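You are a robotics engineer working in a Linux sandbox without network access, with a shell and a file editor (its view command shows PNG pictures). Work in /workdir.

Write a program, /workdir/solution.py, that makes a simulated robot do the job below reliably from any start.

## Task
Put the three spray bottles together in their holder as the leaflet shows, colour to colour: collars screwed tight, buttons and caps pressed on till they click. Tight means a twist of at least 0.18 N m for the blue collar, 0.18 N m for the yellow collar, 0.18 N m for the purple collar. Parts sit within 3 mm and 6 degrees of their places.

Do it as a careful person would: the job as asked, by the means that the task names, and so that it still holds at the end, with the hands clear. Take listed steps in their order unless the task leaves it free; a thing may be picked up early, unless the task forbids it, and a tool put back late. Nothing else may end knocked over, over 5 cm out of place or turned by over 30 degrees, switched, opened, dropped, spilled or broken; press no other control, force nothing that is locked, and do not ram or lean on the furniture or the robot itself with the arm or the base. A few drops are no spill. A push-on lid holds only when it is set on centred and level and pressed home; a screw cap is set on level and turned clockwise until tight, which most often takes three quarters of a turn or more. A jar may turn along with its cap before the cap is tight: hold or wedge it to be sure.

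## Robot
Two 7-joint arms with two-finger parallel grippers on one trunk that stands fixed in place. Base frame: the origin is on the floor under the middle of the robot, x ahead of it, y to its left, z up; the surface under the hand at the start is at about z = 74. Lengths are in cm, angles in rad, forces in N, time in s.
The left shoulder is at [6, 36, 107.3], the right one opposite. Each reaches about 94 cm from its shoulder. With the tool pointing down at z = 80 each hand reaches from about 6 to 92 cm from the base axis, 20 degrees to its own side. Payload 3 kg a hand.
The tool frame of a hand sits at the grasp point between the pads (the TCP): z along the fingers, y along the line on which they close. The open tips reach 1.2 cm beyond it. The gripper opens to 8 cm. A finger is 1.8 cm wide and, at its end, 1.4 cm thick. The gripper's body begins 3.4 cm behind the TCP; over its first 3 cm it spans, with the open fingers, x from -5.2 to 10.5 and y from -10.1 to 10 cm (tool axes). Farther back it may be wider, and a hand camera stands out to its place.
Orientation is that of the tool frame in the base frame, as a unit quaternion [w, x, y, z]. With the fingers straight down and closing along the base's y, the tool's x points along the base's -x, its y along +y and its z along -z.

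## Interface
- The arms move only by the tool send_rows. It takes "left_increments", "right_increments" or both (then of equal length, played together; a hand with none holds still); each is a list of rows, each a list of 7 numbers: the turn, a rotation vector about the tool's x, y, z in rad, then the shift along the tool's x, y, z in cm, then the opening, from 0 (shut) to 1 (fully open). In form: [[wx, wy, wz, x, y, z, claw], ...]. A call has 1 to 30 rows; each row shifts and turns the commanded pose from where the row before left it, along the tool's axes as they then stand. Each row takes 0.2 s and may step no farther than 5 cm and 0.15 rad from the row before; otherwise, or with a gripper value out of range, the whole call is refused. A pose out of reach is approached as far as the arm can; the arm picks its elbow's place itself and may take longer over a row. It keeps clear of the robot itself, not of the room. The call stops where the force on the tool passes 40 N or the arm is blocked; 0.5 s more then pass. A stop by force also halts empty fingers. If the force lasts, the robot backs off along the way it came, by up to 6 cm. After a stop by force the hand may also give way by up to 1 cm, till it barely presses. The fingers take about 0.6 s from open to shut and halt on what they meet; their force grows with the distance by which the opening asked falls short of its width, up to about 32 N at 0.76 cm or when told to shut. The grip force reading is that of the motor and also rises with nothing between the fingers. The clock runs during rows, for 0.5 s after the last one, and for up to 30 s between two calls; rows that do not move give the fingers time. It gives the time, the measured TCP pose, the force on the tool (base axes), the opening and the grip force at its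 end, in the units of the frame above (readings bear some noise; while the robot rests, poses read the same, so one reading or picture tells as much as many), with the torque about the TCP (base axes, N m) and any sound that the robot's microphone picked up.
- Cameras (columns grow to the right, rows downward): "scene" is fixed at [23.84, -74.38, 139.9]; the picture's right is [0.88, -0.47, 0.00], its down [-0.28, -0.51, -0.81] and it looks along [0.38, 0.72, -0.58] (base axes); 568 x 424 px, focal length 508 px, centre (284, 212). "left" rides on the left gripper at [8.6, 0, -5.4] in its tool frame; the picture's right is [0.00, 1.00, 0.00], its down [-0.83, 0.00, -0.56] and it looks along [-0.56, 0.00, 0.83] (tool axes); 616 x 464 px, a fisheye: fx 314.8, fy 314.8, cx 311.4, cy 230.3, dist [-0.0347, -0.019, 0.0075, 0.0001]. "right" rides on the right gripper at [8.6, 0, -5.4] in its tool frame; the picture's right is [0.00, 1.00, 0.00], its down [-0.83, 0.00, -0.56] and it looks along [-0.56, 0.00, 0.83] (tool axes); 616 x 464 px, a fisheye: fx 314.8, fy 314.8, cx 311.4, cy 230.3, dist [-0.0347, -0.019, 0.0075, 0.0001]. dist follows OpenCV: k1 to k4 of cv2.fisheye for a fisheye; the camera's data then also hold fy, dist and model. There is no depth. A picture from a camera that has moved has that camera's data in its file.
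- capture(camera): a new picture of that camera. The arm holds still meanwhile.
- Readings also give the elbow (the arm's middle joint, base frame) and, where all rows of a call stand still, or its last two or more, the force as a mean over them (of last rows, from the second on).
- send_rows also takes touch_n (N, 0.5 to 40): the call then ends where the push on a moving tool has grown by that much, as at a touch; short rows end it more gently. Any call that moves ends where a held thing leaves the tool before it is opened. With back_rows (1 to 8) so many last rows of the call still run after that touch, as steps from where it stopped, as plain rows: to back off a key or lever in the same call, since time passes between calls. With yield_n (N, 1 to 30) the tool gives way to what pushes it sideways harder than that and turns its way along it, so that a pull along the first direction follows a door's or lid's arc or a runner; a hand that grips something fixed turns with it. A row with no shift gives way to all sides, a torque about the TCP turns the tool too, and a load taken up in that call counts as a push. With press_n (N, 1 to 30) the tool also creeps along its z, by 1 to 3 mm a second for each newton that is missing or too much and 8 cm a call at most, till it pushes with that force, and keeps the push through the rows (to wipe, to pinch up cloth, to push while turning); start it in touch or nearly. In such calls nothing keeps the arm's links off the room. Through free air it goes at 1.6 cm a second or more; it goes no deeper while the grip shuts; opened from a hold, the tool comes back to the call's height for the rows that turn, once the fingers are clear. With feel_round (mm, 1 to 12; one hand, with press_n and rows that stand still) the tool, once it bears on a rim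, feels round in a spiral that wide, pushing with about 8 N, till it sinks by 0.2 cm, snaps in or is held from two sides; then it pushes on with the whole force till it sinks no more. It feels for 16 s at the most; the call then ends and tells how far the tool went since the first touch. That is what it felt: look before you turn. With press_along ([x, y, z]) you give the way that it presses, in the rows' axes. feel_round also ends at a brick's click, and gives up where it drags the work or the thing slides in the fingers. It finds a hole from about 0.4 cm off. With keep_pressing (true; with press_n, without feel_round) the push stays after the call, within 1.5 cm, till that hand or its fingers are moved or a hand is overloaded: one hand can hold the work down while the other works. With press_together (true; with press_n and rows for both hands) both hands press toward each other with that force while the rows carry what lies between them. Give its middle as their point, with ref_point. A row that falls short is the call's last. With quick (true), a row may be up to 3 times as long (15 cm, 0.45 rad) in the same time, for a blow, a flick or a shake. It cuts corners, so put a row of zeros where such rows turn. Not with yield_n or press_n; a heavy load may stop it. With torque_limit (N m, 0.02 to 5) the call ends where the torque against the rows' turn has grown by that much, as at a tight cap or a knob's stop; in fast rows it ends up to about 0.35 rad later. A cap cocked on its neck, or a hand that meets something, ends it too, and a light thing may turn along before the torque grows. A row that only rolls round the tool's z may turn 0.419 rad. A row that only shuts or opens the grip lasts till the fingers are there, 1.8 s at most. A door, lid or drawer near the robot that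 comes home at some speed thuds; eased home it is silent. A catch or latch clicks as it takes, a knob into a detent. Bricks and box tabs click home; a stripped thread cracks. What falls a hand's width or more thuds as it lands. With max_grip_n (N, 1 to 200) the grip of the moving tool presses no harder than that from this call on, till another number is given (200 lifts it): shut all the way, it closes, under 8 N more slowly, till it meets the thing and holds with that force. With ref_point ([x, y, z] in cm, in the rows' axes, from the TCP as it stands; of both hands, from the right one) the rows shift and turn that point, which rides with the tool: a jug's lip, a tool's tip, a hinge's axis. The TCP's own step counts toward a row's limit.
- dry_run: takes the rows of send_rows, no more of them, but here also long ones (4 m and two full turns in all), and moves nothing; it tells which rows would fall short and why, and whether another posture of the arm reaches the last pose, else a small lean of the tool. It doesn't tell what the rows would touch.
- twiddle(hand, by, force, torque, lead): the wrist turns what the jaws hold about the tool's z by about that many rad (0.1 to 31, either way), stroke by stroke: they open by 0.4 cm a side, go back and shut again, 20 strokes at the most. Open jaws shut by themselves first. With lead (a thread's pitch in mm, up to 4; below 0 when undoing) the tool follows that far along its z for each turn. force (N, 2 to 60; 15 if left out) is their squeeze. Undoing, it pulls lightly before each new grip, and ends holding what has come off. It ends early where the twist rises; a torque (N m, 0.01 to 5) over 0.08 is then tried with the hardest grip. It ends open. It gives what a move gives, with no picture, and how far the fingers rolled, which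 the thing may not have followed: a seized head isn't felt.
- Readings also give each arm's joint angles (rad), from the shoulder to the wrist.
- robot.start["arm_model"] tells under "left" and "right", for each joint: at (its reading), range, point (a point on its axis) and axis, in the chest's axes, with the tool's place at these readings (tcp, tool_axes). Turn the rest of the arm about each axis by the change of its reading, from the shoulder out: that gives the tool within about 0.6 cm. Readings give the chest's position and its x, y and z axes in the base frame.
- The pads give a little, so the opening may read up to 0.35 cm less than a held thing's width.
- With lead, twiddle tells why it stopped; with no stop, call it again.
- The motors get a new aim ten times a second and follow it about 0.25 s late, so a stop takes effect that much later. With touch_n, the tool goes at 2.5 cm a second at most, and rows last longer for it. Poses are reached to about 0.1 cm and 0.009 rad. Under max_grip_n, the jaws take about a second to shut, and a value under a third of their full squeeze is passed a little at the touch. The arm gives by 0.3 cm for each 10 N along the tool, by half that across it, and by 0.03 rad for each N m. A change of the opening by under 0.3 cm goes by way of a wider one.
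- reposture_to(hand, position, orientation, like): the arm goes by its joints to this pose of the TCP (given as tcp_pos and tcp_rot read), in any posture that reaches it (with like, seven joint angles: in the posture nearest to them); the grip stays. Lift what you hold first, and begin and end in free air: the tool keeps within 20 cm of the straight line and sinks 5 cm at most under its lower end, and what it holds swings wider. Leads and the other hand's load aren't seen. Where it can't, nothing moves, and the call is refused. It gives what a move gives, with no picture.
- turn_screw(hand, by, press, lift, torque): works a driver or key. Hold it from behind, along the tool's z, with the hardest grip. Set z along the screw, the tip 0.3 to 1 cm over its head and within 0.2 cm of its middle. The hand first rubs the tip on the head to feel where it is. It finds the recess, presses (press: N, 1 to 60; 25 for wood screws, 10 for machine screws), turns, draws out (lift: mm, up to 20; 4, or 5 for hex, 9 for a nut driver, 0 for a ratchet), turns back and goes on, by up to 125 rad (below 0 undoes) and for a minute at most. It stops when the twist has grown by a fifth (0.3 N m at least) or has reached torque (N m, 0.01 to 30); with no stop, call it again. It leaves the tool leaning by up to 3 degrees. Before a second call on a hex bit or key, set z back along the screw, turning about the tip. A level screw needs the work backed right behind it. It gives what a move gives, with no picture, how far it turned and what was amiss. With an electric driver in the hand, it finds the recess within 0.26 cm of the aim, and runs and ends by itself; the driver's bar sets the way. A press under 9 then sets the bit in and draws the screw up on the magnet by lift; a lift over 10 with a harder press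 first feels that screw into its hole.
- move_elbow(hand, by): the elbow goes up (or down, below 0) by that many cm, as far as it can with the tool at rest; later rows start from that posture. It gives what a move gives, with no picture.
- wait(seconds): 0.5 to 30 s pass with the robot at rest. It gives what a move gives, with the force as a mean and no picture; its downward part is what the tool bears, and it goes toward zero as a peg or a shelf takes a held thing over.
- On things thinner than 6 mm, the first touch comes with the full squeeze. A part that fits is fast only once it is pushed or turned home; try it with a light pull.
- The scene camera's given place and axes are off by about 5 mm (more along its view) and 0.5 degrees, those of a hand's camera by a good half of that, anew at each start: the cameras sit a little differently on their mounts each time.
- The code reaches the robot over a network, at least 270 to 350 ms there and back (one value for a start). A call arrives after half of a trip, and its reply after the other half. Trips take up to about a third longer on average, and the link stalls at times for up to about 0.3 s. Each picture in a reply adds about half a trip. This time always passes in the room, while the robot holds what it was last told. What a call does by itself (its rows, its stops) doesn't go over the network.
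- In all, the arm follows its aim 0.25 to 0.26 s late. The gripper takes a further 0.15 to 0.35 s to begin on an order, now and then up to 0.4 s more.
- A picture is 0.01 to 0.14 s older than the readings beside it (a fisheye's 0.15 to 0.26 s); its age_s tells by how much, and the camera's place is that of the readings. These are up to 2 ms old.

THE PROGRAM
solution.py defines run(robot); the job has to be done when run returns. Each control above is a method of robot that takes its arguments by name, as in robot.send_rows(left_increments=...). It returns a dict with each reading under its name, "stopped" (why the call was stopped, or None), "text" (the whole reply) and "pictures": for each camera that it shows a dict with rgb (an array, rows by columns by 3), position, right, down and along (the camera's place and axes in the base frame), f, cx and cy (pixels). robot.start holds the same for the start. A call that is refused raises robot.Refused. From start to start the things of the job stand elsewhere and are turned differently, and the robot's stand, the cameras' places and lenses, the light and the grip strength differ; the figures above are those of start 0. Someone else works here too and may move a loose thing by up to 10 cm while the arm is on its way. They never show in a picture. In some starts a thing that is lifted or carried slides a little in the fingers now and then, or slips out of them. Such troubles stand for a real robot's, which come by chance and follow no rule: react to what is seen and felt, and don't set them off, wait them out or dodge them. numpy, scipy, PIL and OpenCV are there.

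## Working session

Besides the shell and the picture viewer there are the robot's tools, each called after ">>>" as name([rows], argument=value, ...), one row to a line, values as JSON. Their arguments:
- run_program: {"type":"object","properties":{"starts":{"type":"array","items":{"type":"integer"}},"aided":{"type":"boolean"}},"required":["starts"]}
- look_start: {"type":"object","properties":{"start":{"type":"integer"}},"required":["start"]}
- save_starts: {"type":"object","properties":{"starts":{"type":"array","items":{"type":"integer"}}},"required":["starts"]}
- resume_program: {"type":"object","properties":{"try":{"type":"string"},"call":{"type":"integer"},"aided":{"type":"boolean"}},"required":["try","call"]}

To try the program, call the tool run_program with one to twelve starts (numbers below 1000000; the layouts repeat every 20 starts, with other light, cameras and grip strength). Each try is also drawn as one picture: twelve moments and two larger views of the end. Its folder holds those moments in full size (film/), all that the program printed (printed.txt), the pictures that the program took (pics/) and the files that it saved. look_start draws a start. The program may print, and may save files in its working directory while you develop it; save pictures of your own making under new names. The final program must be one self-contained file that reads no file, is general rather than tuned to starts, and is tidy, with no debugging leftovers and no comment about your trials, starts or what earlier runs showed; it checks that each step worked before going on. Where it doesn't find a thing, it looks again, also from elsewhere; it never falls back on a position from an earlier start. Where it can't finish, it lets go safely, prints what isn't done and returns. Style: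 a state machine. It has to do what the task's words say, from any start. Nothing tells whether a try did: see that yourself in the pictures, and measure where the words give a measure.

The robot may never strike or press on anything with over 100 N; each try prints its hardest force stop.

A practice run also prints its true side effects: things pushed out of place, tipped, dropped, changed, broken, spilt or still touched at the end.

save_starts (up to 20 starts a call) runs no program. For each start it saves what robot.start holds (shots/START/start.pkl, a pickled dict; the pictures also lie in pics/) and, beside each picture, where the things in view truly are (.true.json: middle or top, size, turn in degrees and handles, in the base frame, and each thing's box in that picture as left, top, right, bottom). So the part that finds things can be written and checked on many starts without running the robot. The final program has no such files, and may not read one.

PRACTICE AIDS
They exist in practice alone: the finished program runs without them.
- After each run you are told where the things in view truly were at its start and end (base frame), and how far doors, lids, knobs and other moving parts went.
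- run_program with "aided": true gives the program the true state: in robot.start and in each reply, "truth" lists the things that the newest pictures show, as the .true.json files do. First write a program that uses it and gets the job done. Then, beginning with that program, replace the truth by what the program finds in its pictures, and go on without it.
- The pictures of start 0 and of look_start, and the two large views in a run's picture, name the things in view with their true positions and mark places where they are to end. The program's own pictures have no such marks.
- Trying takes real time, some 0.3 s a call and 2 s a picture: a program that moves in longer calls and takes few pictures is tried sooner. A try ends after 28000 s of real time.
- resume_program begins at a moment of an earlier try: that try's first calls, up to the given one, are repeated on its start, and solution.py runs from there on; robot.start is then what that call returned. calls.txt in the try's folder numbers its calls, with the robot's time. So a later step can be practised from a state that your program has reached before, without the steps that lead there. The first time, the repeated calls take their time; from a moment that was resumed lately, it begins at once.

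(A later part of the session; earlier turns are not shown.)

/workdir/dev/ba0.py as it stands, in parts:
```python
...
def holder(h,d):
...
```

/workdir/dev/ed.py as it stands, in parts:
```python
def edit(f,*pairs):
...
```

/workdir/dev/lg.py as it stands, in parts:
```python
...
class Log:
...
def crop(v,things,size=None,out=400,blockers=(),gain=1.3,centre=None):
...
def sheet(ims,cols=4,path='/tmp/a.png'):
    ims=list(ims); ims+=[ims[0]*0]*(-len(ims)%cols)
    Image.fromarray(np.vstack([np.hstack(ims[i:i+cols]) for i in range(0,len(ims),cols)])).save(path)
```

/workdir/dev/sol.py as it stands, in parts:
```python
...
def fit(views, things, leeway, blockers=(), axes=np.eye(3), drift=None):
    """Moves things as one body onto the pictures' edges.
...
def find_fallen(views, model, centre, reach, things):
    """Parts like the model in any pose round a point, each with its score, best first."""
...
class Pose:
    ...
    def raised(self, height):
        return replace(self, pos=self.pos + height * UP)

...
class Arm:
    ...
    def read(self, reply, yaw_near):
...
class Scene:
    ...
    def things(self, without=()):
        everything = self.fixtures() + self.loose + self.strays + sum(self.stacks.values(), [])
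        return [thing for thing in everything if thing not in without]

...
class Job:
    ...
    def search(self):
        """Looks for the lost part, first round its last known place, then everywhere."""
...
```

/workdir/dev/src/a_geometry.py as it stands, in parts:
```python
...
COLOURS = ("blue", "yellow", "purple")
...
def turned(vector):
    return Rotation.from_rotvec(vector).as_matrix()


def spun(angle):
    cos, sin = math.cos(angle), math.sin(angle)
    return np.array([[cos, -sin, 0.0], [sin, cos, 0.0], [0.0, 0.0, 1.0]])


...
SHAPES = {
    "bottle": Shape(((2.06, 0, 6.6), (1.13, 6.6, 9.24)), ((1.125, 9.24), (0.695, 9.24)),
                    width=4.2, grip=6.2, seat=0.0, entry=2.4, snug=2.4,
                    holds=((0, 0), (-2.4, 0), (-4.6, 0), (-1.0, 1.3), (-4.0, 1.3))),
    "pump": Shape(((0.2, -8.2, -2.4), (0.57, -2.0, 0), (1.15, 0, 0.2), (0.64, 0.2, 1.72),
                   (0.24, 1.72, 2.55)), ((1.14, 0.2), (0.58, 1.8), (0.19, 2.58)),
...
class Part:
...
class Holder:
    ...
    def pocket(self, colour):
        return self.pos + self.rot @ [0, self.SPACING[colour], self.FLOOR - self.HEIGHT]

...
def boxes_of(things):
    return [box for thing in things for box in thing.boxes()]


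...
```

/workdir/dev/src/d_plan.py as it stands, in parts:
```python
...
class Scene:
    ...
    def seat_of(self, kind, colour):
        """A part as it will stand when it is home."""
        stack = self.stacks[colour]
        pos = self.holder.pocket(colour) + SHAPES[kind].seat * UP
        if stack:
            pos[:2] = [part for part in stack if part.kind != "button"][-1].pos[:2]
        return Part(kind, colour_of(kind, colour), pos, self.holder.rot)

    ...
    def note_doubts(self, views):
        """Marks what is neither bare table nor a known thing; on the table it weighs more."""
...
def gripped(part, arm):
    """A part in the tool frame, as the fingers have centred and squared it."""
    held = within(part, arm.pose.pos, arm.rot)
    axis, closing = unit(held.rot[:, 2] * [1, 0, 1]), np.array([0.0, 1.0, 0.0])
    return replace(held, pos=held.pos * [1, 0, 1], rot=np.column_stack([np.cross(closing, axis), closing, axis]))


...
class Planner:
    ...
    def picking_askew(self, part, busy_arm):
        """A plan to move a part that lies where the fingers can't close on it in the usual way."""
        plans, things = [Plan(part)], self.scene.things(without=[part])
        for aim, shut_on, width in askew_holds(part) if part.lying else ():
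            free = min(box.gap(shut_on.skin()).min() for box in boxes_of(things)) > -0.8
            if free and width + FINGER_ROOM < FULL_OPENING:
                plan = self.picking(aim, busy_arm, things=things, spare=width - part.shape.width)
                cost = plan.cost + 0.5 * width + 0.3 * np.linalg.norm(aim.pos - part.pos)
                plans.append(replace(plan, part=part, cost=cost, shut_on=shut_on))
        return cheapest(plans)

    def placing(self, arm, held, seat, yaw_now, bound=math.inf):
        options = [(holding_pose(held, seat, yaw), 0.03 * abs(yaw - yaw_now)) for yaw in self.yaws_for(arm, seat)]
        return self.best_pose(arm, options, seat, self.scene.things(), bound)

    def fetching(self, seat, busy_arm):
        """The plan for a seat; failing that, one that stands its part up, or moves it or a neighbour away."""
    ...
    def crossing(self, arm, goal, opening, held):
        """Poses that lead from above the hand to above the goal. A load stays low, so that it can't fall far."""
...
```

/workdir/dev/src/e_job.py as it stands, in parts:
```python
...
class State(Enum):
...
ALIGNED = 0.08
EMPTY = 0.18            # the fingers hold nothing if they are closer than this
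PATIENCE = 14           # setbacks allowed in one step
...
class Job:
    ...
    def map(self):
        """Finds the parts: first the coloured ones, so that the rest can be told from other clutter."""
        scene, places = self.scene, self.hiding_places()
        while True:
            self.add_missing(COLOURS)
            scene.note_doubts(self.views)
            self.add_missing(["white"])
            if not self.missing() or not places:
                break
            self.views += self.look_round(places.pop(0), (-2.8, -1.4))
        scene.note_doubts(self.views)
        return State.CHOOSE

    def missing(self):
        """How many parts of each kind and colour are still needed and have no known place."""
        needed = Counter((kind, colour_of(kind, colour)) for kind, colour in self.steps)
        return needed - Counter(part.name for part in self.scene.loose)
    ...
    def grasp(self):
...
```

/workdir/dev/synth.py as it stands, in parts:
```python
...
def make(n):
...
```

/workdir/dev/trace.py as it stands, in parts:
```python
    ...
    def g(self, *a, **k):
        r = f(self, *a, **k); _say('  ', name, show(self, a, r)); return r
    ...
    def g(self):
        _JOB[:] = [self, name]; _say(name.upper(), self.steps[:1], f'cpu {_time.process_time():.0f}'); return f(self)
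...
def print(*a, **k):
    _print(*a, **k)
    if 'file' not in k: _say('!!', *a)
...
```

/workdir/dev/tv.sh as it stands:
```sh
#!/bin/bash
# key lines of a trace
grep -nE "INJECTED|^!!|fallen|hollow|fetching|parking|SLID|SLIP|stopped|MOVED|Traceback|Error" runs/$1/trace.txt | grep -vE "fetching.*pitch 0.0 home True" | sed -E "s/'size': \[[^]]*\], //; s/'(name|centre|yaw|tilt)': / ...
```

```bash
cd /workdir; dev/tv.sh 035_start211 200 | grep -v twiddle | grep -vE "fallen.* 24.0" | head -60; for s in 226 229 213 222 224; do echo == $s; dev/tv.sh 035_start$s 170 | grep -E "INJ|!!|parking|fetching (pump|.*bottle)" ; done
```

```text
64: parking [63. -8. 75.42] yaw 1.63 pitch -0.10
76: MOVED {'spray button', [62.9, -7.5, 74.7], 179.0, 0
91: fallen button 4 6.0 [62.92 -7.45 74.73] ax [0. 0. 1.] 0.81 |
92: hollow top 0.01/0.71 top 0.00/0.71 top 0.01/0.71 top 0.01/0.71
129: fetching yellow bottle [43.47 13.89 74. ] cost 0.33 left yaw -0.73 pitch 0.1 home True at [43.47 13.89 80.28]
144:INJECTED DROP yellow bottle [46.48 5.15 93.3 ]
145:!! carry: the yellow bottle has left the fingers
151: MOVED {'yellow bottle', [12.2, 4.9, 16.1], 149.0, 90
177: fallen yellow bottle 4 6.0
187: fallen yellow bottle 3 6.0 [ 47.64 -40.45 76.06] ax [0.87 0.49 0. ] 0.00 |
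259: fallen yellow bottle 4 6.0
287: r198 t=488.9 n=2 p=[ 48.68 -10.67 80.99] y=1.57 pt=-0.02 w=4.15 f=[ 1.5 -0.5 0.9] mz=0.02 press_n=7 feel_round=3 the right tool went since the first touch: [-0.11, -0.18, 0.04] stopped in row 2 (
310:INJECTED DROP pump [ 47.7 -16.24 96.38]
311:!! carry: the pump has left the fingers
317: MOVED {'spray pump', [46.7, -20.9, 74.8], -153.0, 83
368:INJECTED DROP pump [ 47.55 -18.55 96.44]
369:!! carry: the pump has left the fingers
375: MOVED {'spray pump', [45.4, -21.8, 74.8], 51.0, 83
392: fallen pump 4 6.0 [ 42.72 -18.68 75.29] ax [-0.65 0.75 0.12] 0.63 | [ 46.8 -19.06 75.29] ax [-0.21 -0.97 0.12] 0.52 | [ 46.8 -19.06 75.29] ax [-0.21 -0.97 0.12] 0.52 |
394:INJECTED ASKEW pump [ 43.55 -19.63 75.15] cost 11.40 right yaw 1.39 pitch 0.0 home False at [ 44.1 -20.49 75.4 ] [-0.65 0.75 0.12] [0.18 0.98 0.12] 3.6128054258905546
403: parking [ 65. -36. 75.58] yaw 2.36 pitch -0.00
414: MOVED {'spray pump', [67.0, -36.2, 74.8], 89.0, 83
415: MOVED {'spray pump', [44.9, -22.5, 74.8], -34.0, 83
416: MOVED {'pump stand', [46.0, -36.8, 78.8], -111.0, 0
433: fallen pump 4 6.0 [ 63.08 -35.21 75.29] ax [-0.97 0.22 0.12] 0.66 | [ 63.08 -35.21 75.29] ax [-0.97 0.22 0.12] 0.66 | [ 63.08 -35.21 75.29] ax [-0.97 0.22 0.12] 0.65 |
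435: fetching pump [ 64.31 -35.49 75.15] cost 8.10 right yaw 2.91 pitch 0.0 home False at [ 62.93 -35.17 75.4 ]
445: parking [ 65. -36. 75.41] yaw 2.36 pitch -0.01
456: MOVED {'spray pump', [68.1, -39.0, 74.8], 58.0, 83
473: fallen pump 4 6.0 [ 65.25 -36.12 75.36] ax [-0.71 0.7 0.1 ] 0.58 | [ 65.35 -36.22 75.29] ax [-0.7 0.7 0.12] 0.57 | [ 65.35 -36.22 75.29] ax [-0.7 0.7 0.12] 0.57 |
486: fallen pump 4 6.0 [ 74.54 -15.92 75.29] ax [0.01 0.99 0.12] 0.34 | [ 74.59 -15.87 75.29] ax [0.01 0.99 0.12] 0.30 | [ 76.76 -22.76 75.29] ax [ 0.32 -0.94 0.12] 0.00 |
513: fallen pump 4 6.0 [ 46.3 -18.6 75.29] ax [0.34 0.93 0.12] 0.70 | [ 46.3 -18.6 75.29] ax [0.34 0.93 0.12] 0.70 | [ 46.3 -18.6 75.29] ax [0.34 0.93 0.12] 0.69 |
515: fetching pump [ 45.87 -19.79 75.15] cost 9.81 right yaw 1.22 pitch -0.1 home False at [ 46.31 -18.56 75.48]
524: parking [ 65. -36. 75.48] yaw 2.36 pitch -0.10
534: MOVED {'spray pump', [69.3, -38.2, 74.8], -147.0, 83
535: MOVED {'spray pump', [80.5, -45.2, 74.8], -88.0, 83
552: fallen pump 4 6.0 [ 66.98 -34.9 75.4 ] ax [-0.57 0.81 0.11] 0.62 | [ 66.97 -34.9 75.4 ] ax [-0.57 0.81 0.11] 0.62 | [ 67.06 -34.99 75.29] ax [-0.57 0.81 0.12] 0.58 |
554: fetching pump [ 67.71 -35.94 75.26] cost 1.33 right yaw -0.96 pitch -0.4 home True at [ 66.69 -34.5 75.77]
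641: fetching purple collar [38.91 38.67 74. ] cost 0.72 left yaw -0.00 pitch 0.1 home True at [38.91 38.67 75.58]
659: SLID [ 48.89 -10.4 88.77] tilt 0.002 off [0.02 0. 0.15] px 4.4 sup [0.86, 0.9]
663: SLID [ 48.84 -10.35 90.26] tilt 0.002 off [0.02 0. 0.15] px 4.4 sup [0.83, 0.88]
723: SLID [48.74 6.5 88.79] tilt 0.007 off [0. 0. 0.18] px 4.7 sup [0.33, 0.8]
727: SLID [48.72 6.51 90.24] tilt 0.007 off [0. 0. 0.17] px 4.6 sup [0.27, 0.8]
761: SLID [ 48.88 -10.28 88.87] tilt 0.005 off [ 0. -0. 0.17] px 4.5 sup [0.31, 0.62]
765: SLID [ 48.87 -10.28 90.26] tilt 0.006 off [ 0. -0. 0.17] px 4.5 sup [0.38, 0.62]
800: l521 t=1343.5 n=2 p=[ 48.93 -10.65 87.15] y=-1.17 pt=0.01 w=1.42 f=[-0.3 -0.4 0.9] mz=0.01 press_n=12 feel_round=3 the left tool went since the first touch: [0.02, -0.06, -0.07] heard: snap stopp
855: r553 t=1408.2 n=25 p=[ 56.14 -11.92 86.45] y=0.72 pt=-0.01 w=0.02 f=[-1.1 0.1 0.7] mz=0.03 stopped in row 16 (right hand): the held thing left the tool
856:!! carry: the purple cap has left the fingers
862: MOVED {'purple cap', [55.9, -9.1, 75.6], 38.0, 90
880: fallen purple cap 4 6.0 [55.91 -9.12 75.54] ax [-0.61 0.79 0. ] 0.87 |
881: hollow bottom 0.13/0.59 top 0.04/0.43
883: fetching purple cap [ 57.02 -10.54 75.54] cost 3.97 right yaw 3.14 pitch -0.3 home False at [55.91 -9.12 76.81]
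893:!! grasp: the purple cap was not between the fingers
900: MOVED {'purple cap', [61.1, -0.9, 75.6], 49.0, 90
917: fallen purple cap 4 6.0 [61.01 -0.78 75.54] ax [ 0.75 -0.66 0. ] 0.81 |
918: hollow top 0.03/0.56 bottom 0.11/0.42
920: fetching purple cap [59.66 0.41 75.54] cost 1.55 right yaw 2.42 pitch -0.5 home False at [61.74 -1.42 75.68]
929: parking [ 65. -34. 77.07] yaw 0.82 pitch 0.80
941: MOVED {'purple cap', [65.4, -32.9, 75.8], -56.0, 0
957: fallen purple cap 4 6.0 [ 65.37 -32.91 75.8 ] ax [0. 0. 1.] 0.83 |
958: hollow top 0.02/0.68 top 0.01/0.68 top 0.03/0.69 top 0.01/0.68
== 226
74:INJECTED DROP blue bottle [57.13 6.75 83.32]
75:!! carry: the blue bottle has left the fingers
110: parking [45. 38. 75.45] yaw -0.34 pitch 0.10
143:INJECTED ASKEW blue bottle [58.4 11.3 76.06] cost 3.75 left yaw -1.45 pitch -0.5 home False at [57.6 17.62 76.06] [-0.13 0.99 0. ] [-0.13 0.99 0. ] -0.079999971303398
152: parking [57. 18. 80.67] yaw -0.34 pitch 0.80
230:!! carry: the yellow bottle has left the fingers
256: fetching yellow bottle [69.33 -0.34 76.9 ] cost 6.86 right yaw 0.86 pitch -0.5 home False at [67.36 -1.62 78.09]
265: parking [59. 16. 77.23] yaw 2.74 pitch 0.80
297: fetching yellow bottle [59.46 15.79 74. ] cost 0.34 left yaw -1.17 pitch 0.1 home True at [59.46 15.79 80.28]
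309:!! carry: the yellow bottle has left the fingers
335: fetching yellow bottle [57.59 7.36 74. ] cost 0.33 left yaw -1.10 pitch 0.1 home True at [57.59 7.36 80.28]
418:INJECTED DROP pump [ 54.1 -19.93 96.28]
419:!! carry: the pump has left the fingers
444:INJECTED ASKEW pump [ 69.3 -16.21 75.15] cost 11.15 right yaw -0.22 pitch 0.0 home False at [ 68.73 -15.37 75.4 ] [ 0.43 -0.89 0.12] [ 0.97 -0.21 0.12] 3.612805433921
453: parking [ 81. -40. 75.37] yaw 3.09 pitch -0.00
485: fetching pump [ 79.91 -40.76 75.21] cost 1.32 right yaw -0.49 pitch -0.4 home True at [ 78.35 -39.93 75.73]
563:INJECTED DROP pump [ 54.32 -29.96 96.21]
564:!! carry: the pump has left the fingers
589: fetching pump [ 57.77 -28.65 75.15] cost 13.57 right yaw 1.91 pitch 0.0 home False at [ 57.36 -29.58 75.4 ]
599: parking [ 75. -42. 75.46] yaw 2.27 pitch -0.00
630: fetching pump [ 74.57 -41.24 75.15] cost 4.76 right yaw 1.73 pitch 0.65 home True at [ 74.28 -39.4 75.7 ]
666:!! approach: the blue collar is not where it was seen
1067:!! all three bottles are put together
== 229
73:INJECTED DROP blue bottle [46.42 13.14 86.08]
74:!! carry: the blue bottle has left the fingers
99:INJECTED ASKEW blue bottle [57.89 18.58 76.06] cost 12.42 left yaw -0.18 pitch 0.0 home False at [60.29 15.96 76.06] [ 0.71 -0.71 0. ] [ 0.98 -0.18 0. ] 2.362380619305
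108: parking [69. 50. 76.06] yaw -2.14 pitch 0.00
139: fetching blue bottle [71.5 52.61 76.06] cost 5.98 left yaw 0.83 pitch -0.5 home False at [67.18 47.93 76.06]
148: parking [69. 48. 80.68] yaw -0.99 pitch 0.80
213: fetching yellow bottle [36.91 16.71 74. ] cost 0.33 left yaw -0.84 pitch 0.1 home True at [36.91 16.71 80.28]
248: fetching purple bottle [63.99 32.32 74. ] cost 0.34 left yaw -0.19 pitch 0.1 home True at [63.99 32.32 80.28]
330:INJECTED DROP pump [45.95 -3.3 96.42]
331:!! carry: the pump has left the fingers
355:INJECTED ASKEW pump [ 62.66 -13.42 75.15] cost 5.27 left yaw -2.27 pitch -0.4 home False at [ 57.38 -13.16 75.66] [ 0.99 -0.03 0.12] [0.64 0.76 0.12] 2.45369823236917
366:!! grasp: the pump was not between the fingers
423: fetching pump [ 62.75 -15.09 75.15] cost 8.03 right yaw -0.16 pitch 0.0 home False at [ 64.16 -15.31 75.4 ]
433: parking [ 75. -32. 75.42] yaw 2.41 pitch 0.00
465: fetching pump [ 76.27 -32.91 75.15] cost 1.31 right yaw -0.72 pitch -0.4 home True at [ 74.95 -31.74 75.66]
747:!! grasp: the button was not between the fingers
923:!! all three bottles are put together
== 213
141: fetching purple bottle [60.47 25.39 74. ] cost 0.38 left yaw -0.01 pitch 0.1 home True at [60.47 25.39 80.28]
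156:INJECTED DROP purple bottle [58.31 11.37 84.22]
157:!! carry: the purple bottle has left the fingers
183:INJECTED ASKEW purple bottle [58.89 19.72 76.06] cost 6.88 right yaw 0.63 pitch -0.5 home False at [58.03 17.55 77.36] [-0.33 -0.94 0. ] [-0.81 -0.59 0. ] 2.415523656
194: parking [53. 20. 77.15] yaw 2.84 pitch 0.80
226: fetching purple bottle [53.71 19.3 74. ] cost 0.37 left yaw -0.28 pitch 0.1 home True at [53.71 19.3 80.28]
280:INJECTED DROP pump [ 58.9 -10.86 96. ]
281:!! carry: the pump has left the fingers
306:INJECTED ASKEW pump [ 70.57 -20.04 75.15] cost 19.70 right yaw 2.23 pitch 0.65 home False at [ 69.95 -19.66 75.7 ] [ 0.81 -0.57 0.12] [ 0.61 -0.78 0.12] 1.58306442219
316: parking [37. -2. 75.71] yaw 0.83 pitch 0.65
413: fetching pump [36.39 -2.39 75.15] cost 5.64 left yaw -2.03 pitch 0.65 home True at [35.55 -4.07 75.7 ]
857:!! all three bottles are put together
== 222
107:INJECTED DROP yellow bottle [50.24 13.32 83.29]
108:!! carry: the yellow bottle has left the fingers
138: fetching yellow bottle [50.98 15.3 74. ] cost 0.34 left yaw -0.37 pitch 0.1 home True at [50.98 15.3 80.28]
171: fetching purple bottle [44.13 37.76 74. ] cost 0.36 left yaw -0.39 pitch 0.1 home True at [44.13 37.76 80.28]
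222:INJECTED DROP pump [44.52 -2.57 96.39]
223:!! carry: the pump has left the fingers
248:INJECTED ASKEW pump [54.73 -1.53 75.15] cost 3.64 right yaw 3.71 pitch -0.4 home False at [52.67 -4.03 75.66] [0.64 0.76 0.12] [0.84 0.53 0.12] 0.6074193995891812
258: parking [55. 18. 75.72] yaw 0.44 pitch -0.40
290: fetching pump [52.21 16.66 75.15] cost 1.68 right yaw 0.45 pitch -0.4 home True at [50.62 15.9 75.66]
340:INJECTED DROP pump [ 45.93 -17.46 96.33]
341:!! carry: the pump has left the fingers
397: fetching pump [ 54.56 -25.04 75.15] cost 6.77 right yaw 1.63 pitch -0.4 home False at [ 54.12 -18.22 75.66]
407: parking [55. 18. 75.69] yaw 0.05 pitch -0.40
437: fetching pump [48.54 16.49 75.15] cost 2.54 right yaw 0.17 pitch -0.4 home True at [46.8 16.19 75.66]
878:!! all three bottles are put together
== 224
75:INJECTED DROP blue bottle [53.88 -0.87 86.27]
76:!! carry: the blue bottle has left the fingers
102:INJECTED ASKEW blue bottle [53.86 3.64 74.78] cost 2.61 left yaw 0.29 pitch 0.0 home False at [55.72 4.19 81.86] [0.43 0.13 0.89] [0.43 0.13 0.89] -0.0654489250394538
111: parking [59. 24. 81.19] yaw -2.19 pitch -0.47
215: fetching purple bottle [42.85 28.57 74. ] cost 1.45 left yaw 0.36 pitch 0.1 home True at [42.85 28.57 80.28]
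267:INJECTED DROP pump [ 58.03 -13.51 96.16]
268:!! carry: the pump has left the fingers
294:INJECTED ASKEW pump [ 77.79 -15.09 75.15] cost 11.32 right yaw 0.27 pitch -0.1 home False at [ 76.93 -15.86 75.48] [0.64 0.76 0.12] [0.96 0.27 0.12] 1.882832938014130
303: parking [51. 20. 75.47] yaw 4.04 pitch -0.10
336: fetching pump [50.66 19.01 75.15] cost 1.70 right yaw 1.50 pitch -0.4 home True at [50.53 17.26 75.66]
418:INJECTED DROP pump [ 57.25 -26.4 96.29]
419:!! carry: the pump has left the fingers
445: fetching pump [ 58.75 -22.19 75.15] cost 13.34 right yaw 1.29 pitch 0.0 home False at [ 56.76 -29.08 75.4 ]
454: parking [69. 10. 75.39] yaw 2.99 pitch 0.00
484: fetching pump [61.93 10.04 75.15] cost 2.67 right yaw -0.03 pitch -0.4 home True at [60.16 10.09 75.66]
894:!! all three bottles are put together
```

```bash
cd /workdir; sed -n 394,416p runs/035_start211/trace.txt | cut -c1-220; grep -h "fallen pump . 6.0" runs/035*/trace.txt | cut -c1-90; cat > /tmp/v.py <<'E'
import sys; sys.path.insert(0,'/workdir/dev')
from lg import *
import re
ims=[]
T=open('/workdir/runs/035_start211/trace.txt').read().split('\n')
L=Log('035_start211')
for upto in (392,473):
    ids=[int(re.search(r'#(\d+)',l).group(1)) for l in T[:upto] if 'look #' in l][-4:]
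    vs=[L[i] for i in ids]; sc=vs[-1].scene
    c=np.array([43,-18.7,75.3]) if upto==392 else np.array([65.3,-36.1,75.3])
    sc.strays=[]
    p,s=find_fallen(vs,Part('pump','white',np.zeros(3)),c,6.0,sc.things())[0]; print(p.pos,s)
    ims+=[crop(v,[p]) for v in vs]
sheet(ims)
E
python /tmp/v.py
```

```text
INJECTED ASKEW pump [ 43.55 -19.63  75.15] cost 11.40 right yaw 1.39 pitch 0.0 home False at [ 44.1  -20.49  75.4 ] [-0.65  0.75  0.12] [0.18 0.98 0.12] 3.6128054258905546
APPROACH [('pump', 'purple')] cpu 99
   r264 t=647.8 n=22 p=[ 44.13 -20.51  82.48] y=1.39 pt=-0.00 w=5.99 f=[-0.3 -0.3 -0.1] mz=-0.04 q35=0.4,-0.2
   look #87 call 265 TRUE [46.4, -20.6, 75.1] foot 73.4 yaw -14.0 tilt 89
   resight [ 43.48 -19.55  75.15] off [-0.07  0.09 -0.  ] tilt 1.46 sup [0.75]
GRASP [('pump', 'purple')] cpu 99
   r266 t=652.1 n=8 p=[ 44.13 -20.31  75.64] y=1.39 pt=-0.00 w=5.99 f=[0.  0.3 0.2] mz=-0.01 q35=0.1,-0.4 touch_n=4
   r267 t=653.1 n=1 p=[ 44.09 -20.39  75.43] y=1.39 pt=-0.00 w=5.99 f=[ 0.1  0.2 -0.2] mz=0.0 q35=0.1,-0.4 touch_n=4
   r268 t=655.0 n=2 p=[ 44.09 -20.4   75.58] y=1.39 pt=-0.00 w=2.39 f=[-1.8  0.   5.3] mz=-0.02 q35=0.1,-0.4
   parking [ 65.   -36.    75.58] yaw 2.36 pitch -0.00
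PARK [('pump', 'purple')] cpu 100
   r269 t=657.4 n=5 p=[ 44.11 -20.37  82.44] y=1.39 pt=-0.00 w=2.39 f=[-0.5  0.5 -0.1] mz=0.01 q35=0.3,-0.2
   r270 t=663.5 n=26 p=[ 65.02 -35.96  87.85] y=2.36 pt=0.01 w=2.36 f=[-0.9 -0.2  0.1] mz=0.01 q35=0.3,-0.2
   r271 t=669.1 n=24 p=[ 64.94 -36.04  76.06] y=2.36 pt=-0.01 w=2.36 f=[ 1.   0.2 -0.2] mz=0.03 q35=0.2,-0.3 touch_n=3
   r272 t=671.4 n=9 p=[ 64.97 -36.04  75.6 ] y=2.36 pt=-0.01 w=2.36 f=[-1.  -0.5 -1.5] mz=0.01 q35=0.2,-0.3 touch_n=3 TOUCH
   r273 t=672.8 n=2 p=[ 64.97 -36.05  75.61] y=2.36 pt=-0.01 w=3.48 f=[-0.9  0.8 -0.7] mz=0.0 q35=0.2,-0.3
   r274 t=674.4 n=4 p=[ 65.01 -35.91  82.65] y=2.36 pt=-0.00 w=3.48 f=[-0.1 -0.1  0.7] mz=-0.03 q35=0.3,-0.2
SEARCH [('pump', 'purple')] cpu 100
   r275 t=675.9 n=3 p=[ 65.02 -35.99  92.99] y=2.36 pt=-0.01 w=3.48 f=[ 0.2 -0.6 -0.6] mz=-0.04 q35=0.3,-0.1
   r276 t=680.8 n=20 p=[ 62.66 -35.63  93.  ] y=0.21 pt=0.30 w=7.99 f=[-0.4  0.   0.4] mz=-0.01 q35=0.0,-0.1
   MOVED {'name': 'spray pump', 'centre': [67.0, -36.2, 74.8], 'size': [2.3, 2.3, 10.8], 'yaw': 89.0, 'tilt': 83, 'foot_top_z': [72.6, 77.0]} [[49.1, -30.0, 80.9], [46.8, -34.9, 80.9], [44.4, -39.9, 80.9]]
   MOVED {'name': 'spray pump', 'centre': [44.9, -22.5, 74.8], 'size': [2.3, 2.3, 10.8], 'yaw': -34.0, 'tilt': 83, 'foot_top_z': [72.7, 77.0]} [[49.1, -30.0, 80.9], [46.8, -34.9, 80.9], [44.4, -39.9, 80.9]]
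   MOVED {'name': 'pump stand', 'centre': [46.0, -36.8, 78.8], 'size': [18.0, 8.0, 9.7], 'yaw': -111.0, 'tilt': 0, 'foot_top_z': [74.0, 83.7]} [[46.8, -34.9, 78.8]]
   fallen pump 4 6.0 [ 42.72 -18.68  75.29] ax [-0.65  0.75  0.12] 0.63 | [ 46.8  -19.06  
   fallen pump 4 6.0 [ 63.08 -35.21  75.29] ax [-0.97  0.22  0.12] 0.66 | [ 63.08 -35.21  
   fallen pump 4 6.0 [ 65.25 -36.12  75.36] ax [-0.71  0.7   0.1 ] 0.58 | [ 65.35 -36.22  
   fallen pump 4 6.0 [ 74.54 -15.92  75.29] ax [0.01 0.99 0.12] 0.34 | [ 74.59 -15.87  75.
   fallen pump 4 6.0 [ 46.3  -18.6   75.29] ax [0.34 0.93 0.12] 0.70 | [ 46.3  -18.6   75.
   fallen pump 4 6.0 [ 66.98 -34.9   75.4 ] ax [-0.57  0.81  0.11] 0.62 | [ 66.97 -34.9   
   fallen pump 4 6.0 [ 71.61 -20.76  75.29] ax [ 0.81 -0.57  0.12] 0.88 | [ 71.61 -20.76  
   fallen pump 4 6.0 [35.82 -3.53 75.29] ax [-0.44 -0.89  0.12] 0.75 | [29.32 -7.2  75.29]
   fallen pump 4 6.0 [55.55 -0.57 75.29] ax [0.64 0.76 0.12] 0.77 | [55.55 -0.57 75.29] ax
   fallen pump 4 6.0 [51.06 16.11 75.29] ax [-0.9  -0.43  0.12] 0.73 | [51.07 16.11 75.29]
   fallen pump 4 6.0 [ 54.64 -26.31  75.29] ax [ 0.06 -0.99  0.12] 0.89 | [ 54.64 -26.31  
   fallen pump 4 6.0 [47.29 16.27 75.29] ax [-0.98 -0.17  0.12] 0.69 | [47.29 16.28 75.29]
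   fallen pump 4 6.0 [ 78.61 -14.12  75.29] ax [0.64 0.76 0.12] 0.77 | [ 78.47 -14.14  75.
   fallen pump 4 6.0 [50.57 17.75 75.29] ax [-0.07 -0.99  0.12] 0.77 | [50.56 17.75 75.29]
   fallen pump 4 6.0 [ 59.11 -20.97  75.29] ax [0.28 0.95 0.12] 0.85 | [ 59.11 -20.97  75.
   fallen pump 4 6.0 [60.66 10.08 75.29] ax [-0.99  0.03  0.12] 0.78 | [60.66 10.08 75.29]
   fallen pump 4 6.0 [ 69.86 -17.35  75.29] ax [ 0.43 -0.89  0.12] 0.77 | [ 72.53 -18.14  
   fallen pump 4 6.0 [ 78.79 -40.17  75.36] ax [-0.88  0.47  0.11] 0.63 | [ 78.89 -40.21  
   fallen pump 4 6.0 [ 58.45 -27.58  75.29] ax [0.53 0.84 0.12] 0.86 | [ 58.45 -27.58  75.
   fallen pump 4 6.0 [ 74.38 -39.99  75.29] ax [-0.15  0.98  0.12] 0.75 | [ 74.38 -39.99  
   fallen pump 4 6.0 [ 63.92 -13.46  75.29] ax [ 0.99 -0.03  0.12] 0.81 | [ 63.93 -13.46  
   fallen pump 4 6.0 [ 64.   -15.29  75.29] ax [ 0.98 -0.15  0.12] 0.81 | [ 64.   -15.29  
   fallen pump 4 6.0 [ 75.32 -32.07  75.29] ax [-0.74  0.66  0.12] 0.79 | [ 75.32 -32.07  
[ 43.54 -19.63  75.15] 0.6452513966480447
[ 66.25 -37.12  75.15] 0.5924932975871313
```

View /tmp/a.png

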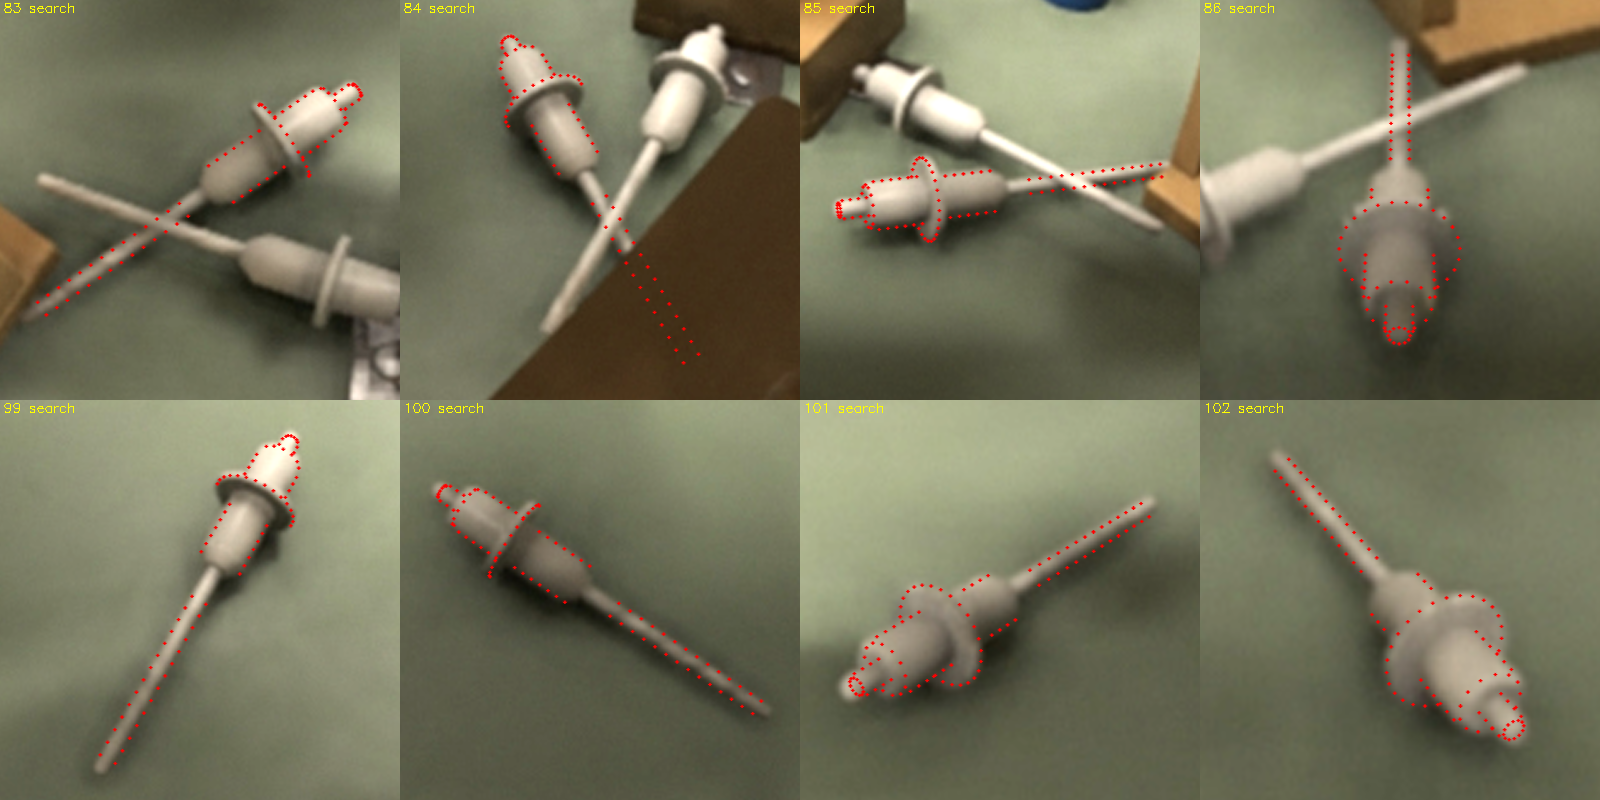

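```bash
cd /workdir; cat > /tmp/v.py <<'E'
import sys; sys.path.insert(0,'/workdir/dev')
from lg import *
import re,glob
cases=[]
for run in sorted(glob.glob('/workdir/runs/035_*')):
    T=open(run+'/trace.txt').read().split('\n'); L=Log(run.split('/')[-1])
    for k,l in enumerate(T):
        m=re.match(r'\s+fallen pump 4 6.0 \[(.*?)\] ax \[(.*?)\] (\S+)',l)
        if m and float(m.group(3))>0.55:
            ids=[int(re.search(r'#(\d+)',l).group(1)) for l in T[:k] if 'look #' in l][-4:]
            vs=[L[i] for i in ids]; sc=vs[-1].scene; sc.strays=[]
            c=np.array(m.group(1).split(),float); ax=np.array(m.group(2).split(),float)
            p=Part('pump','white',np.zeros(3),spun(math.atan2(ax[1],ax[0]))@turned([0,1.455,0])); p.pos=c-p.middle
            cases.append((vs,p,sc.things()))
S=SHAPES['pump']
def ev(tiers=S.tiers,rims=S.rims):
    SHAPES['pump']=replace(S,tiers=tiers,rims=rims)
    r=np.array([fit(vs,[p],(.3,.3,.05,0.01,0.01,.1),th)[1] for vs,p,th in cases]); return f'{r.mean():.3f} {r.min():.3f}'
print(len(cases),ev())
for i,rs in ((0,(.15,.17,.185)),(1,(.53,.55,.6)),(3,(.6,.62,.66)),(4,(.2,.22,.26))):
    for r in rs:
        t=list(S.tiers); t[i]=(r,)+t[i][1:]; print('tier',i,r,ev(tuple(t)))
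for rims in (S.rims[:2],S.rims[:1],S.rims[:1]+((1.14,0.0),),((1.14,0.1),)+S.rims[1:]): print(rims,ev(rims=rims))
E
python /tmp/v.py
```

```text
22 0.778 0.657
tier 0 0.15 0.840 0.705
tier 0 0.17 0.826 0.705
tier 0 0.185 0.808 0.688
tier 1 0.53 0.738 0.640
tier 1 0.55 0.763 0.632
tier 1 0.6 0.794 0.663
tier 3 0.6 0.770 0.674
tier 3 0.62 0.780 0.669
tier 3 0.66 0.774 0.640
tier 4 0.2 0.772 0.649
tier 4 0.22 0.775 0.651
tier 4 0.26 0.780 0.652
((1.14, 0.2), (0.58, 1.8)) 0.782 0.655
((1.14, 0.2),) 0.784 0.644
((1.14, 0.2), (1.14, 0.0)) 0.789 0.664
((1.14, 0.1), (0.58, 1.8), (0.19, 2.58)) 0.729 0.623
```

```bash
cd /workdir; sed -n 445,456p runs/035_start224/trace.txt | cut -c1-150; sed -n 397,408p runs/035_start222/trace.txt | cut -c1-150; cat > /tmp/e.py <<'E'
import sys; sys.path.insert(0,'/workdir/dev')
from ed import edit
edit('a_geometry.py',("((0.2, -8.2, -2.4), (0.57, -2.0, 0)","((0.16, -8.2, -2.4), (0.59, -2.0, 0)"))
edit('d_plan.py',("boxes_of(things)) > -0.8","boxes_of(things)) > -0.1"))
edit('e_job.py',("""        scene.note_doubts(self.views)
        return State.CHOOSE
""","""        scene.note_doubts(self.views)
        self.fill_far_pocket_first()
        return State.CHOOSE

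    def fill_far_pocket_first(self):
        \"\"\"Orders the bottles so that none need be lifted over another.\"\"\"
        scene, count = self.scene, len(COLOURS)
        bottles = [part.pos for part in scene.loose if part.kind == "bottle"] or [scene.holder.pos]
        self.steps[:count] = sorted(self.steps[:count], key=lambda step: -np.linalg.norm(
            scene.holder.pocket(step[1]) - np.mean(bottles, axis=0)))
"""))
E
python /tmp/e.py; dev/build.sh trace; python - <<'E'
import sys; sys.path.insert(0,'/workdir/dev')
from synth import *
import itertools
tot=Counter()
for n in range(20):
    row=[]
    for order in (COLOURS,COLOURS[::-1]):
        sc,P=make(n); hi=0; cost=0
        for c in order:
            seat=sc.seat_of('bottle',c); pl=P.fetching(seat,None); arm=pl.arm; arm.pose=pl.grasp; arm.rot=pl.grasp.rot; sc.loose.remove(pl.part); cost+=pl.cost
            held=gripped(pl.part,arm); g,_=P.placing(arm,held,seat,arm.pose.yaw); way=P.crossing(arm,g.raised(4.4),4.2,held)
            hi+=sum(np.linalg.norm((a.pos-b.pos)[:2]) for a,b in zip(way,way[1:]) if b.pos[2]>89); sc.stacks[c].append(seat)
        row.append((round(hi),round(cost,1))); tot[order[0]]+=hi
    sc,P=make(n); print(n,row,np.mean([p.pos for p in sc.loose if p.kind=='bottle'],0)[1]-sc.holder.pos[1])
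print(tot)
E
```

```text
   fetching pump [ 58.75 -22.19  75.15] cost 13.34 right yaw 1.29 pitch 0.0 home False at [ 56.76 -29.08  75.4 ]
APPROACH [('pump', 'purple')] cpu 96
   r278 t=715.5 n=23 p=[ 56.77 -29.02  82.09] y=1.29 pt=-0.00 w=1.53 f=[ 0.6 -0.1 -0.8] mz=-0.01 q35=-0.3,0.3
   look #78 call 279 TRUE [57.9, -24.9, 74.8] foot 72.7 yaw -14.0 tilt 83
   resight [ 58.73 -22.22  75.15] off [-0.03 -0.04  0.  ] tilt 1.45 sup [0.79]
GRASP [('pump', 'purple')] cpu 96
   r280 t=719.6 n=7 p=[ 56.65 -29.27  75.83] y=1.30 pt=-0.00 w=1.53 f=[0.  0.2 0.5] mz=0.01 q35=-0.2,0.4 touch_n=4
   r281 t=720.7 n=1 p=[ 56.76 -29.09  75.34] y=1.29 pt=0.00 w=1.53 f=[-0.3  0.1 -0.3] mz=-0.01 q35=-0.2,0.4 touch_n=4
   r282 t=722.1 n=2 p=[ 56.8  -29.12  75.39] y=1.29 pt=0.00 w=0.29 f=[-0.7 -0.1  0.6] mz=0.0 q35=-0.2,0.4
   parking [69.   10.   75.39] yaw 2.99 pitch 0.00
PARK [('pump', 'purple')] cpu 110
   r283 t=738.3 n=6 p=[ 56.71 -29.07  83.35] y=1.29 pt=0.00 w=0.29 f=[-0.9  0.9 -0.4] mz=0.07 q35=-0.3,0.2
   fetching pump [ 54.56 -25.04  75.15] cost 6.77 right yaw 1.63 pitch -0.4 home False at [ 54.12 -18.22  75.66]
APPROACH [('pump', 'purple')] cpu 81
   r249 t=607.7 n=1 p=[43.68 -7.15 90.45] y=0.79 pt=-0.00 w=2.29 f=[ 0.5 -0.7 -0.4] mz=-0.01 q35=-0.0,0.0
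   r250 t=610.5 n=10 p=[ 54.25 -18.07  82.71] y=1.64 pt=-0.40 w=1.5 f=[0.  0.7 0.7] mz=-0.02 q35=-0.0,0.9
   look #69 call 251 TRUE [54.3, -22.3, 74.8] foot 72.7 yaw 1.0 tilt 83
   resight [ 54.48 -25.03  75.15] off [-0.08  0.01 -0.  ] tilt 1.46 sup [0.81]
GRASP [('pump', 'purple')] cpu 81
   r252 t=614.7 n=8 p=[ 53.91 -18.26  75.86] y=1.63 pt=-0.40 w=1.5 f=[ 0.5 -0.7 -0.5] mz=0.01 q35=0.0,1.0 touch_n=4
   r253 t=616.5 n=1 p=[ 54.15 -18.34  75.69] y=1.63 pt=-0.40 w=1.5 f=[ 0.6 -0.4  0.9] mz=-0.02 q35=0.0,1.0 touch_n=4
   r254 t=618.1 n=2 p=[ 54.15 -18.34  75.69] y=1.63 pt=-0.40 w=0.24 f=[ 0.7 -0.7 -0.1] mz=0.01 q35=0.0,1.0
   parking [55.   18.   75.69] yaw 0.05 pitch -0.40
PARK [('pump', 'purple')] cpu 82
0 [(34, np.float64(3.4)), (5, np.float64(1.6))] 31.992096991896013
1 [(34, np.float64(1.4)), (4, np.float64(1.4))] 12.159405782577908
2 [(39, np.float64(1.6)), (4, np.float64(1.1))] 24.39025780102248
3 [(24, np.float64(1.5)), (0, np.float64(1.8))] 6.31081846162856
4 [(46, np.float64(2.2)), (0, np.float64(1.4))] 30.580515506728773
5 [(24, np.float64(1.3)), (5, np.float64(1.8))] 11.175328677478072
6 [(20, np.float64(1.4)), (4, np.float64(1.7))] 20.076346481892283
7 [(29, np.float64(1.1)), (0, np.float64(1.1))] 18.19695867823239
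8 [(26, np.float64(1.4)), (10, np.float64(1.6))] 9.657560917066581
9 [(25, np.float64(1.6)), (15, np.float64(1.1))] 19.82581138787996
10 [(37, np.float64(1.7)), (14, np.float64(1.1))] 36.630132468403666
11 [(30, np.float64(1.6)), (0, np.float64(1.3))] 20.684645899696775
12 [(36, np.float64(1.4)), (15, np.float64(2.5))] 20.815345975135557
13 [(41, np.float64(4.5)), (0, np.float64(2.3))] 33.07024534704178
14 [(10, np.float64(2.7)), (0, np.float64(1.4))] 11.06105806457784
15 [(38, np.float64(1.4)), (0, np.float64(1.4))] 17.809025902372547
16 [(33, np.float64(2.7)), (0, np.float64(2.8))] 26.976715228193186
17 [(36, np.float64(1.7)), (14, np.float64(1.1))] 22.450806552146584
18 [(49, np.float64(2.1)), (0, np.float64(1.2))] 37.04960776015555
19 [(24, np.float64(2.8)), (9, np.float64(5.5))] 13.269888139950671
Counter({'blue': np.float64(634.8538093396406), 'purple': np.float64(98.20805478201092)})
```

```bash
cd /workdir; sed -i 's/^EMPTY = 0.18 /EMPTY = 0.14 /' dev/src/e_job.py; for r in 035_start229 034_start236 034_start201 034_start205; do n=$(grep -n "button was not between" runs/$r/trace.txt | head -1 | cut -d: -f1); echo == $r; sed -n "$((n-8)),$((n+7))p" runs/$r/trace.txt | cut -c1-170 | grep -E "look|resight|MOVED|w=0\.0|touch"; done; n=$(grep -n "slid too far" runs/034_start205/trace.txt | head -1 | cut -d: -f1); sed -n "$((n-22)),$((n+2))p" runs/034_start205/trace.txt | cut -c1-230
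```

```text
== 035_start229
   look #116 call 461 TRUE [28.3, -10.9, 74.7] foot 74.0 yaw -175.0 tilt 0
   resight [ 28.39 -10.89  74.  ] off [0.09 0.   0.  ] tilt 0.00 sup [0.74]
   r462 t=1202.9 n=7 p=[ 28.43 -10.73  75.86] y=3.14 pt=-0.10 w=2.51 f=[-0.4 -0.2  0.3] mz=0.01 q35=-0.1,0.8 touch_n=4
   r463 t=1203.9 n=1 p=[ 28.45 -10.87  75.4 ] y=3.15 pt=-0.10 w=2.51 f=[-1.  -0.2 -0.3] mz=0.0 q35=-0.1,0.8 touch_n=4
   r464 t=1205.7 n=2 p=[ 28.43 -10.87  75.39] y=3.14 pt=-0.10 w=0.0 f=[-0.4 -0.8  1.1] mz=0.01 q35=-0.1,0.8
== 034_start236
   look #71 call 296 TRUE [33.0, 7.1, 74.7] foot 74.0 yaw 36.0 tilt 0
   resight [32.95  7.07 74.  ] off [ 0.01 -0.03 -0.  ] tilt 0.00 sup [0.84]
   l297 t=795.2 n=7 p=[32.95  7.05 75.69] y=-0.59 pt=-0.00 w=2.59 f=[-0.5 -0.3 -0.6] mz=0.01 q35=0.2,-0.5 touch_n=4
   l298 t=796.2 n=1 p=[33.07  7.04 75.5 ] y=-0.59 pt=-0.00 w=2.59 f=[ 0.8  0.2 -0.2] mz=0.03 q35=0.2,-0.5 touch_n=4
   l299 t=797.9 n=2 p=[33.08  7.07 75.49] y=-0.59 pt=-0.00 w=0.0 f=[ 0.3 -1.1  0. ] mz=0.03 q35=0.2,-0.5
   MOVED {'name': 'spray button', 'centre': [31.1, 15.8, 74.7], 'size': [1.5, 1.5, 1.5], 'yaw': 38.0, 'tilt': 0, 'foot_top_z': [74.0, 75.5]} [[39.0, -4.9, 74.7], [37.7, 1
== 034_start201
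   look #59 call 259 TRUE [60.1, -35.5, 74.7] foot 74.0 yaw 35.0 tilt 0
   resight [ 60.09 -35.44  74.  ] off [ 0.01  0.05 -0.  ] tilt 0.00 sup [0.95]
   r260 t=742.3 n=7 p=[ 60.34 -35.48  75.78] y=0.27 pt=0.00 w=2.61 f=[-0.6  0.  -0.4] mz=0.04 q35=-0.2,0.3 touch_n=4
   r261 t=743.4 n=1 p=[ 60.08 -35.42  75.51] y=0.27 pt=-0.01 w=2.61 f=[-0.1 -0.3  1.2] mz=-0.01 q35=-0.2,0.3 touch_n=4
   r262 t=745.2 n=2 p=[ 60.08 -35.41  75.52] y=0.27 pt=-0.01 w=0.02 f=[0.5 0.4 0.3] mz=0.04 q35=-0.2,0.3
   MOVED {'name': 'spray button', 'centre': [62.7, -30.6, 74.7], 'size': [1.5, 1.5, 1.5], 'yaw': 40.0, 'tilt': 0, 'foot_top_z': [74.0, 75.5]} [[60.1, -35.5, 74.7], [32.1,
== 034_start205
   look #78 call 309 TRUE [66.0, -17.4, 74.7] foot 74.0 yaw 29.0 tilt 0
   resight [ 65.93 -17.38  74.  ] off [-0.06 -0.06 -0.  ] tilt 0.00 sup [0.89]
   r310 t=821.4 n=8 p=[ 65.91 -17.35  75.48] y=-0.15 pt=-0.00 w=2.55 f=[-0.3  0.3  0.1] mz=-0.01 q35=-0.2,0.2 touch_n=4
   r311 t=822.4 n=1 p=[ 66.03 -17.38  75.4 ] y=-0.14 pt=-0.00 w=2.55 f=[ 0.4 -0.4 -0.5] mz=0.01 q35=-0.1,0.2 touch_n=4
   r312 t=823.9 n=2 p=[ 66.02 -17.38  75.41] y=-0.14 pt=-0.00 w=0.0 f=[0.4 0.6 0.2] mz=-0.01 q35=-0.1,0.2
   MOVED {'name': 'spray button', 'centre': [65.1, -8.7, 74.7], 'size': [1.5, 1.5, 1.5], 'yaw': 34.0, 'tilt': 0, 'foot_top_z': [74.0, 75.5]} [[66.0, -17.4, 74.7], [36.2, 
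RELEASE [('bottle', 'yellow')] cpu 23
   r75 t=177.8 n=2 p=[ 48.73 -12.06  80.96] y=1.57 pt=0.01 w=5.23 f=[ 0.8 -0.7 -0.9] mz=0.02 q35=0.2,-0.2
   r76 t=179.2 n=3 p=[ 48.62 -12.07  84.74] y=1.57 pt=0.00 w=5.23 f=[-0.5  0.2 -0.9] mz=0.0 q35=0.2,-0.1
   look #23 call 77 TRUE [48.7, -11.9, 79.4] foot 74.8 yaw 180.0 tilt 0
   top_sits True yellow bottle rise 0.01 tilt 0.005 sup 0.92
CHOOSE [('bottle', 'purple')] cpu 24
   clearing None
   fetching purple bottle [52.13 17.63 74.  ] cost 0.21 right yaw 0.73 pitch 0.0 home True at [52.13 17.63 80.2 ]
APPROACH [('bottle', 'purple')] cpu 24
   r78 t=180.9 n=1 p=[ 48.61 -12.09  88.1 ] y=1.57 pt=0.00 w=5.23 f=[ 0.  -0.6  0.3] mz=0.01 q35=0.2,-0.1
   r79 t=183.7 n=10 p=[52.05 17.53 87.19] y=0.73 pt=0.00 w=5.23 f=[-0.4  0.1 -0.6] mz=-0.01 q35=0.2,-0.1
   look #24 call 80 TRUE [52.2, 17.6, 78.6] foot 74.0 yaw -138.0 tilt 0
   resight [52.14 17.55 74.  ] off [ 0.02 -0.08 -0.  ] tilt 0.00 sup [0.85]
GRASP [('bottle', 'purple')] cpu 24
   r81 t=187.7 n=7 p=[52.16 17.58 80.66] y=0.74 pt=-0.01 w=5.23 f=[-0.2  1.4 -0.3] mz=0.01 q35=0.1,-0.2 touch_n=4
   r82 t=188.6 n=1 p=[52.18 17.58 80.23] y=0.74 pt=-0.00 w=5.23 f=[0.1 0.5 0.3] mz=-0.03 q35=0.1,-0.2 touch_n=4
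   r83 t=190.7 n=2 p=[52.17 17.59 80.23] y=0.74 pt=-0.00 w=4.14 f=[-1.   0.2  0.1] mz=0.02 q35=0.1,-0.2
CARRY [('bottle', 'purple')] cpu 24
   r84 t=192.7 n=2 p=[52.18 17.63 83.23] y=0.74 pt=0.00 w=2.29 f=[-0.1  0.   0. ] mz=-0.02 q35=0.2,-0.1
   r85 t=199.5 n=30 p=[ 49.54 -12.29  93.18] y=1.39 pt=-0.00 w=2.29 f=[ 0.5 -0.3  1.3] mz=0.0 q35=0.2,-0.0
   r86 t=202.7 n=12 p=[ 48.79 -20.51  86.29] y=1.57 pt=-0.01 w=2.29 f=[-5.2 -4.6 25.2] mz=0.04 q35=0.2,-0.0
SEAT [('bottle', 'purple')] cpu 24
!! seat: the purple bottle has slid too far in the fingers
RECOVER [('bottle', 'purple')] cpu 24
   parking [ 61.   -24.    80.23] yaw 0.61 pitch -0.00
```

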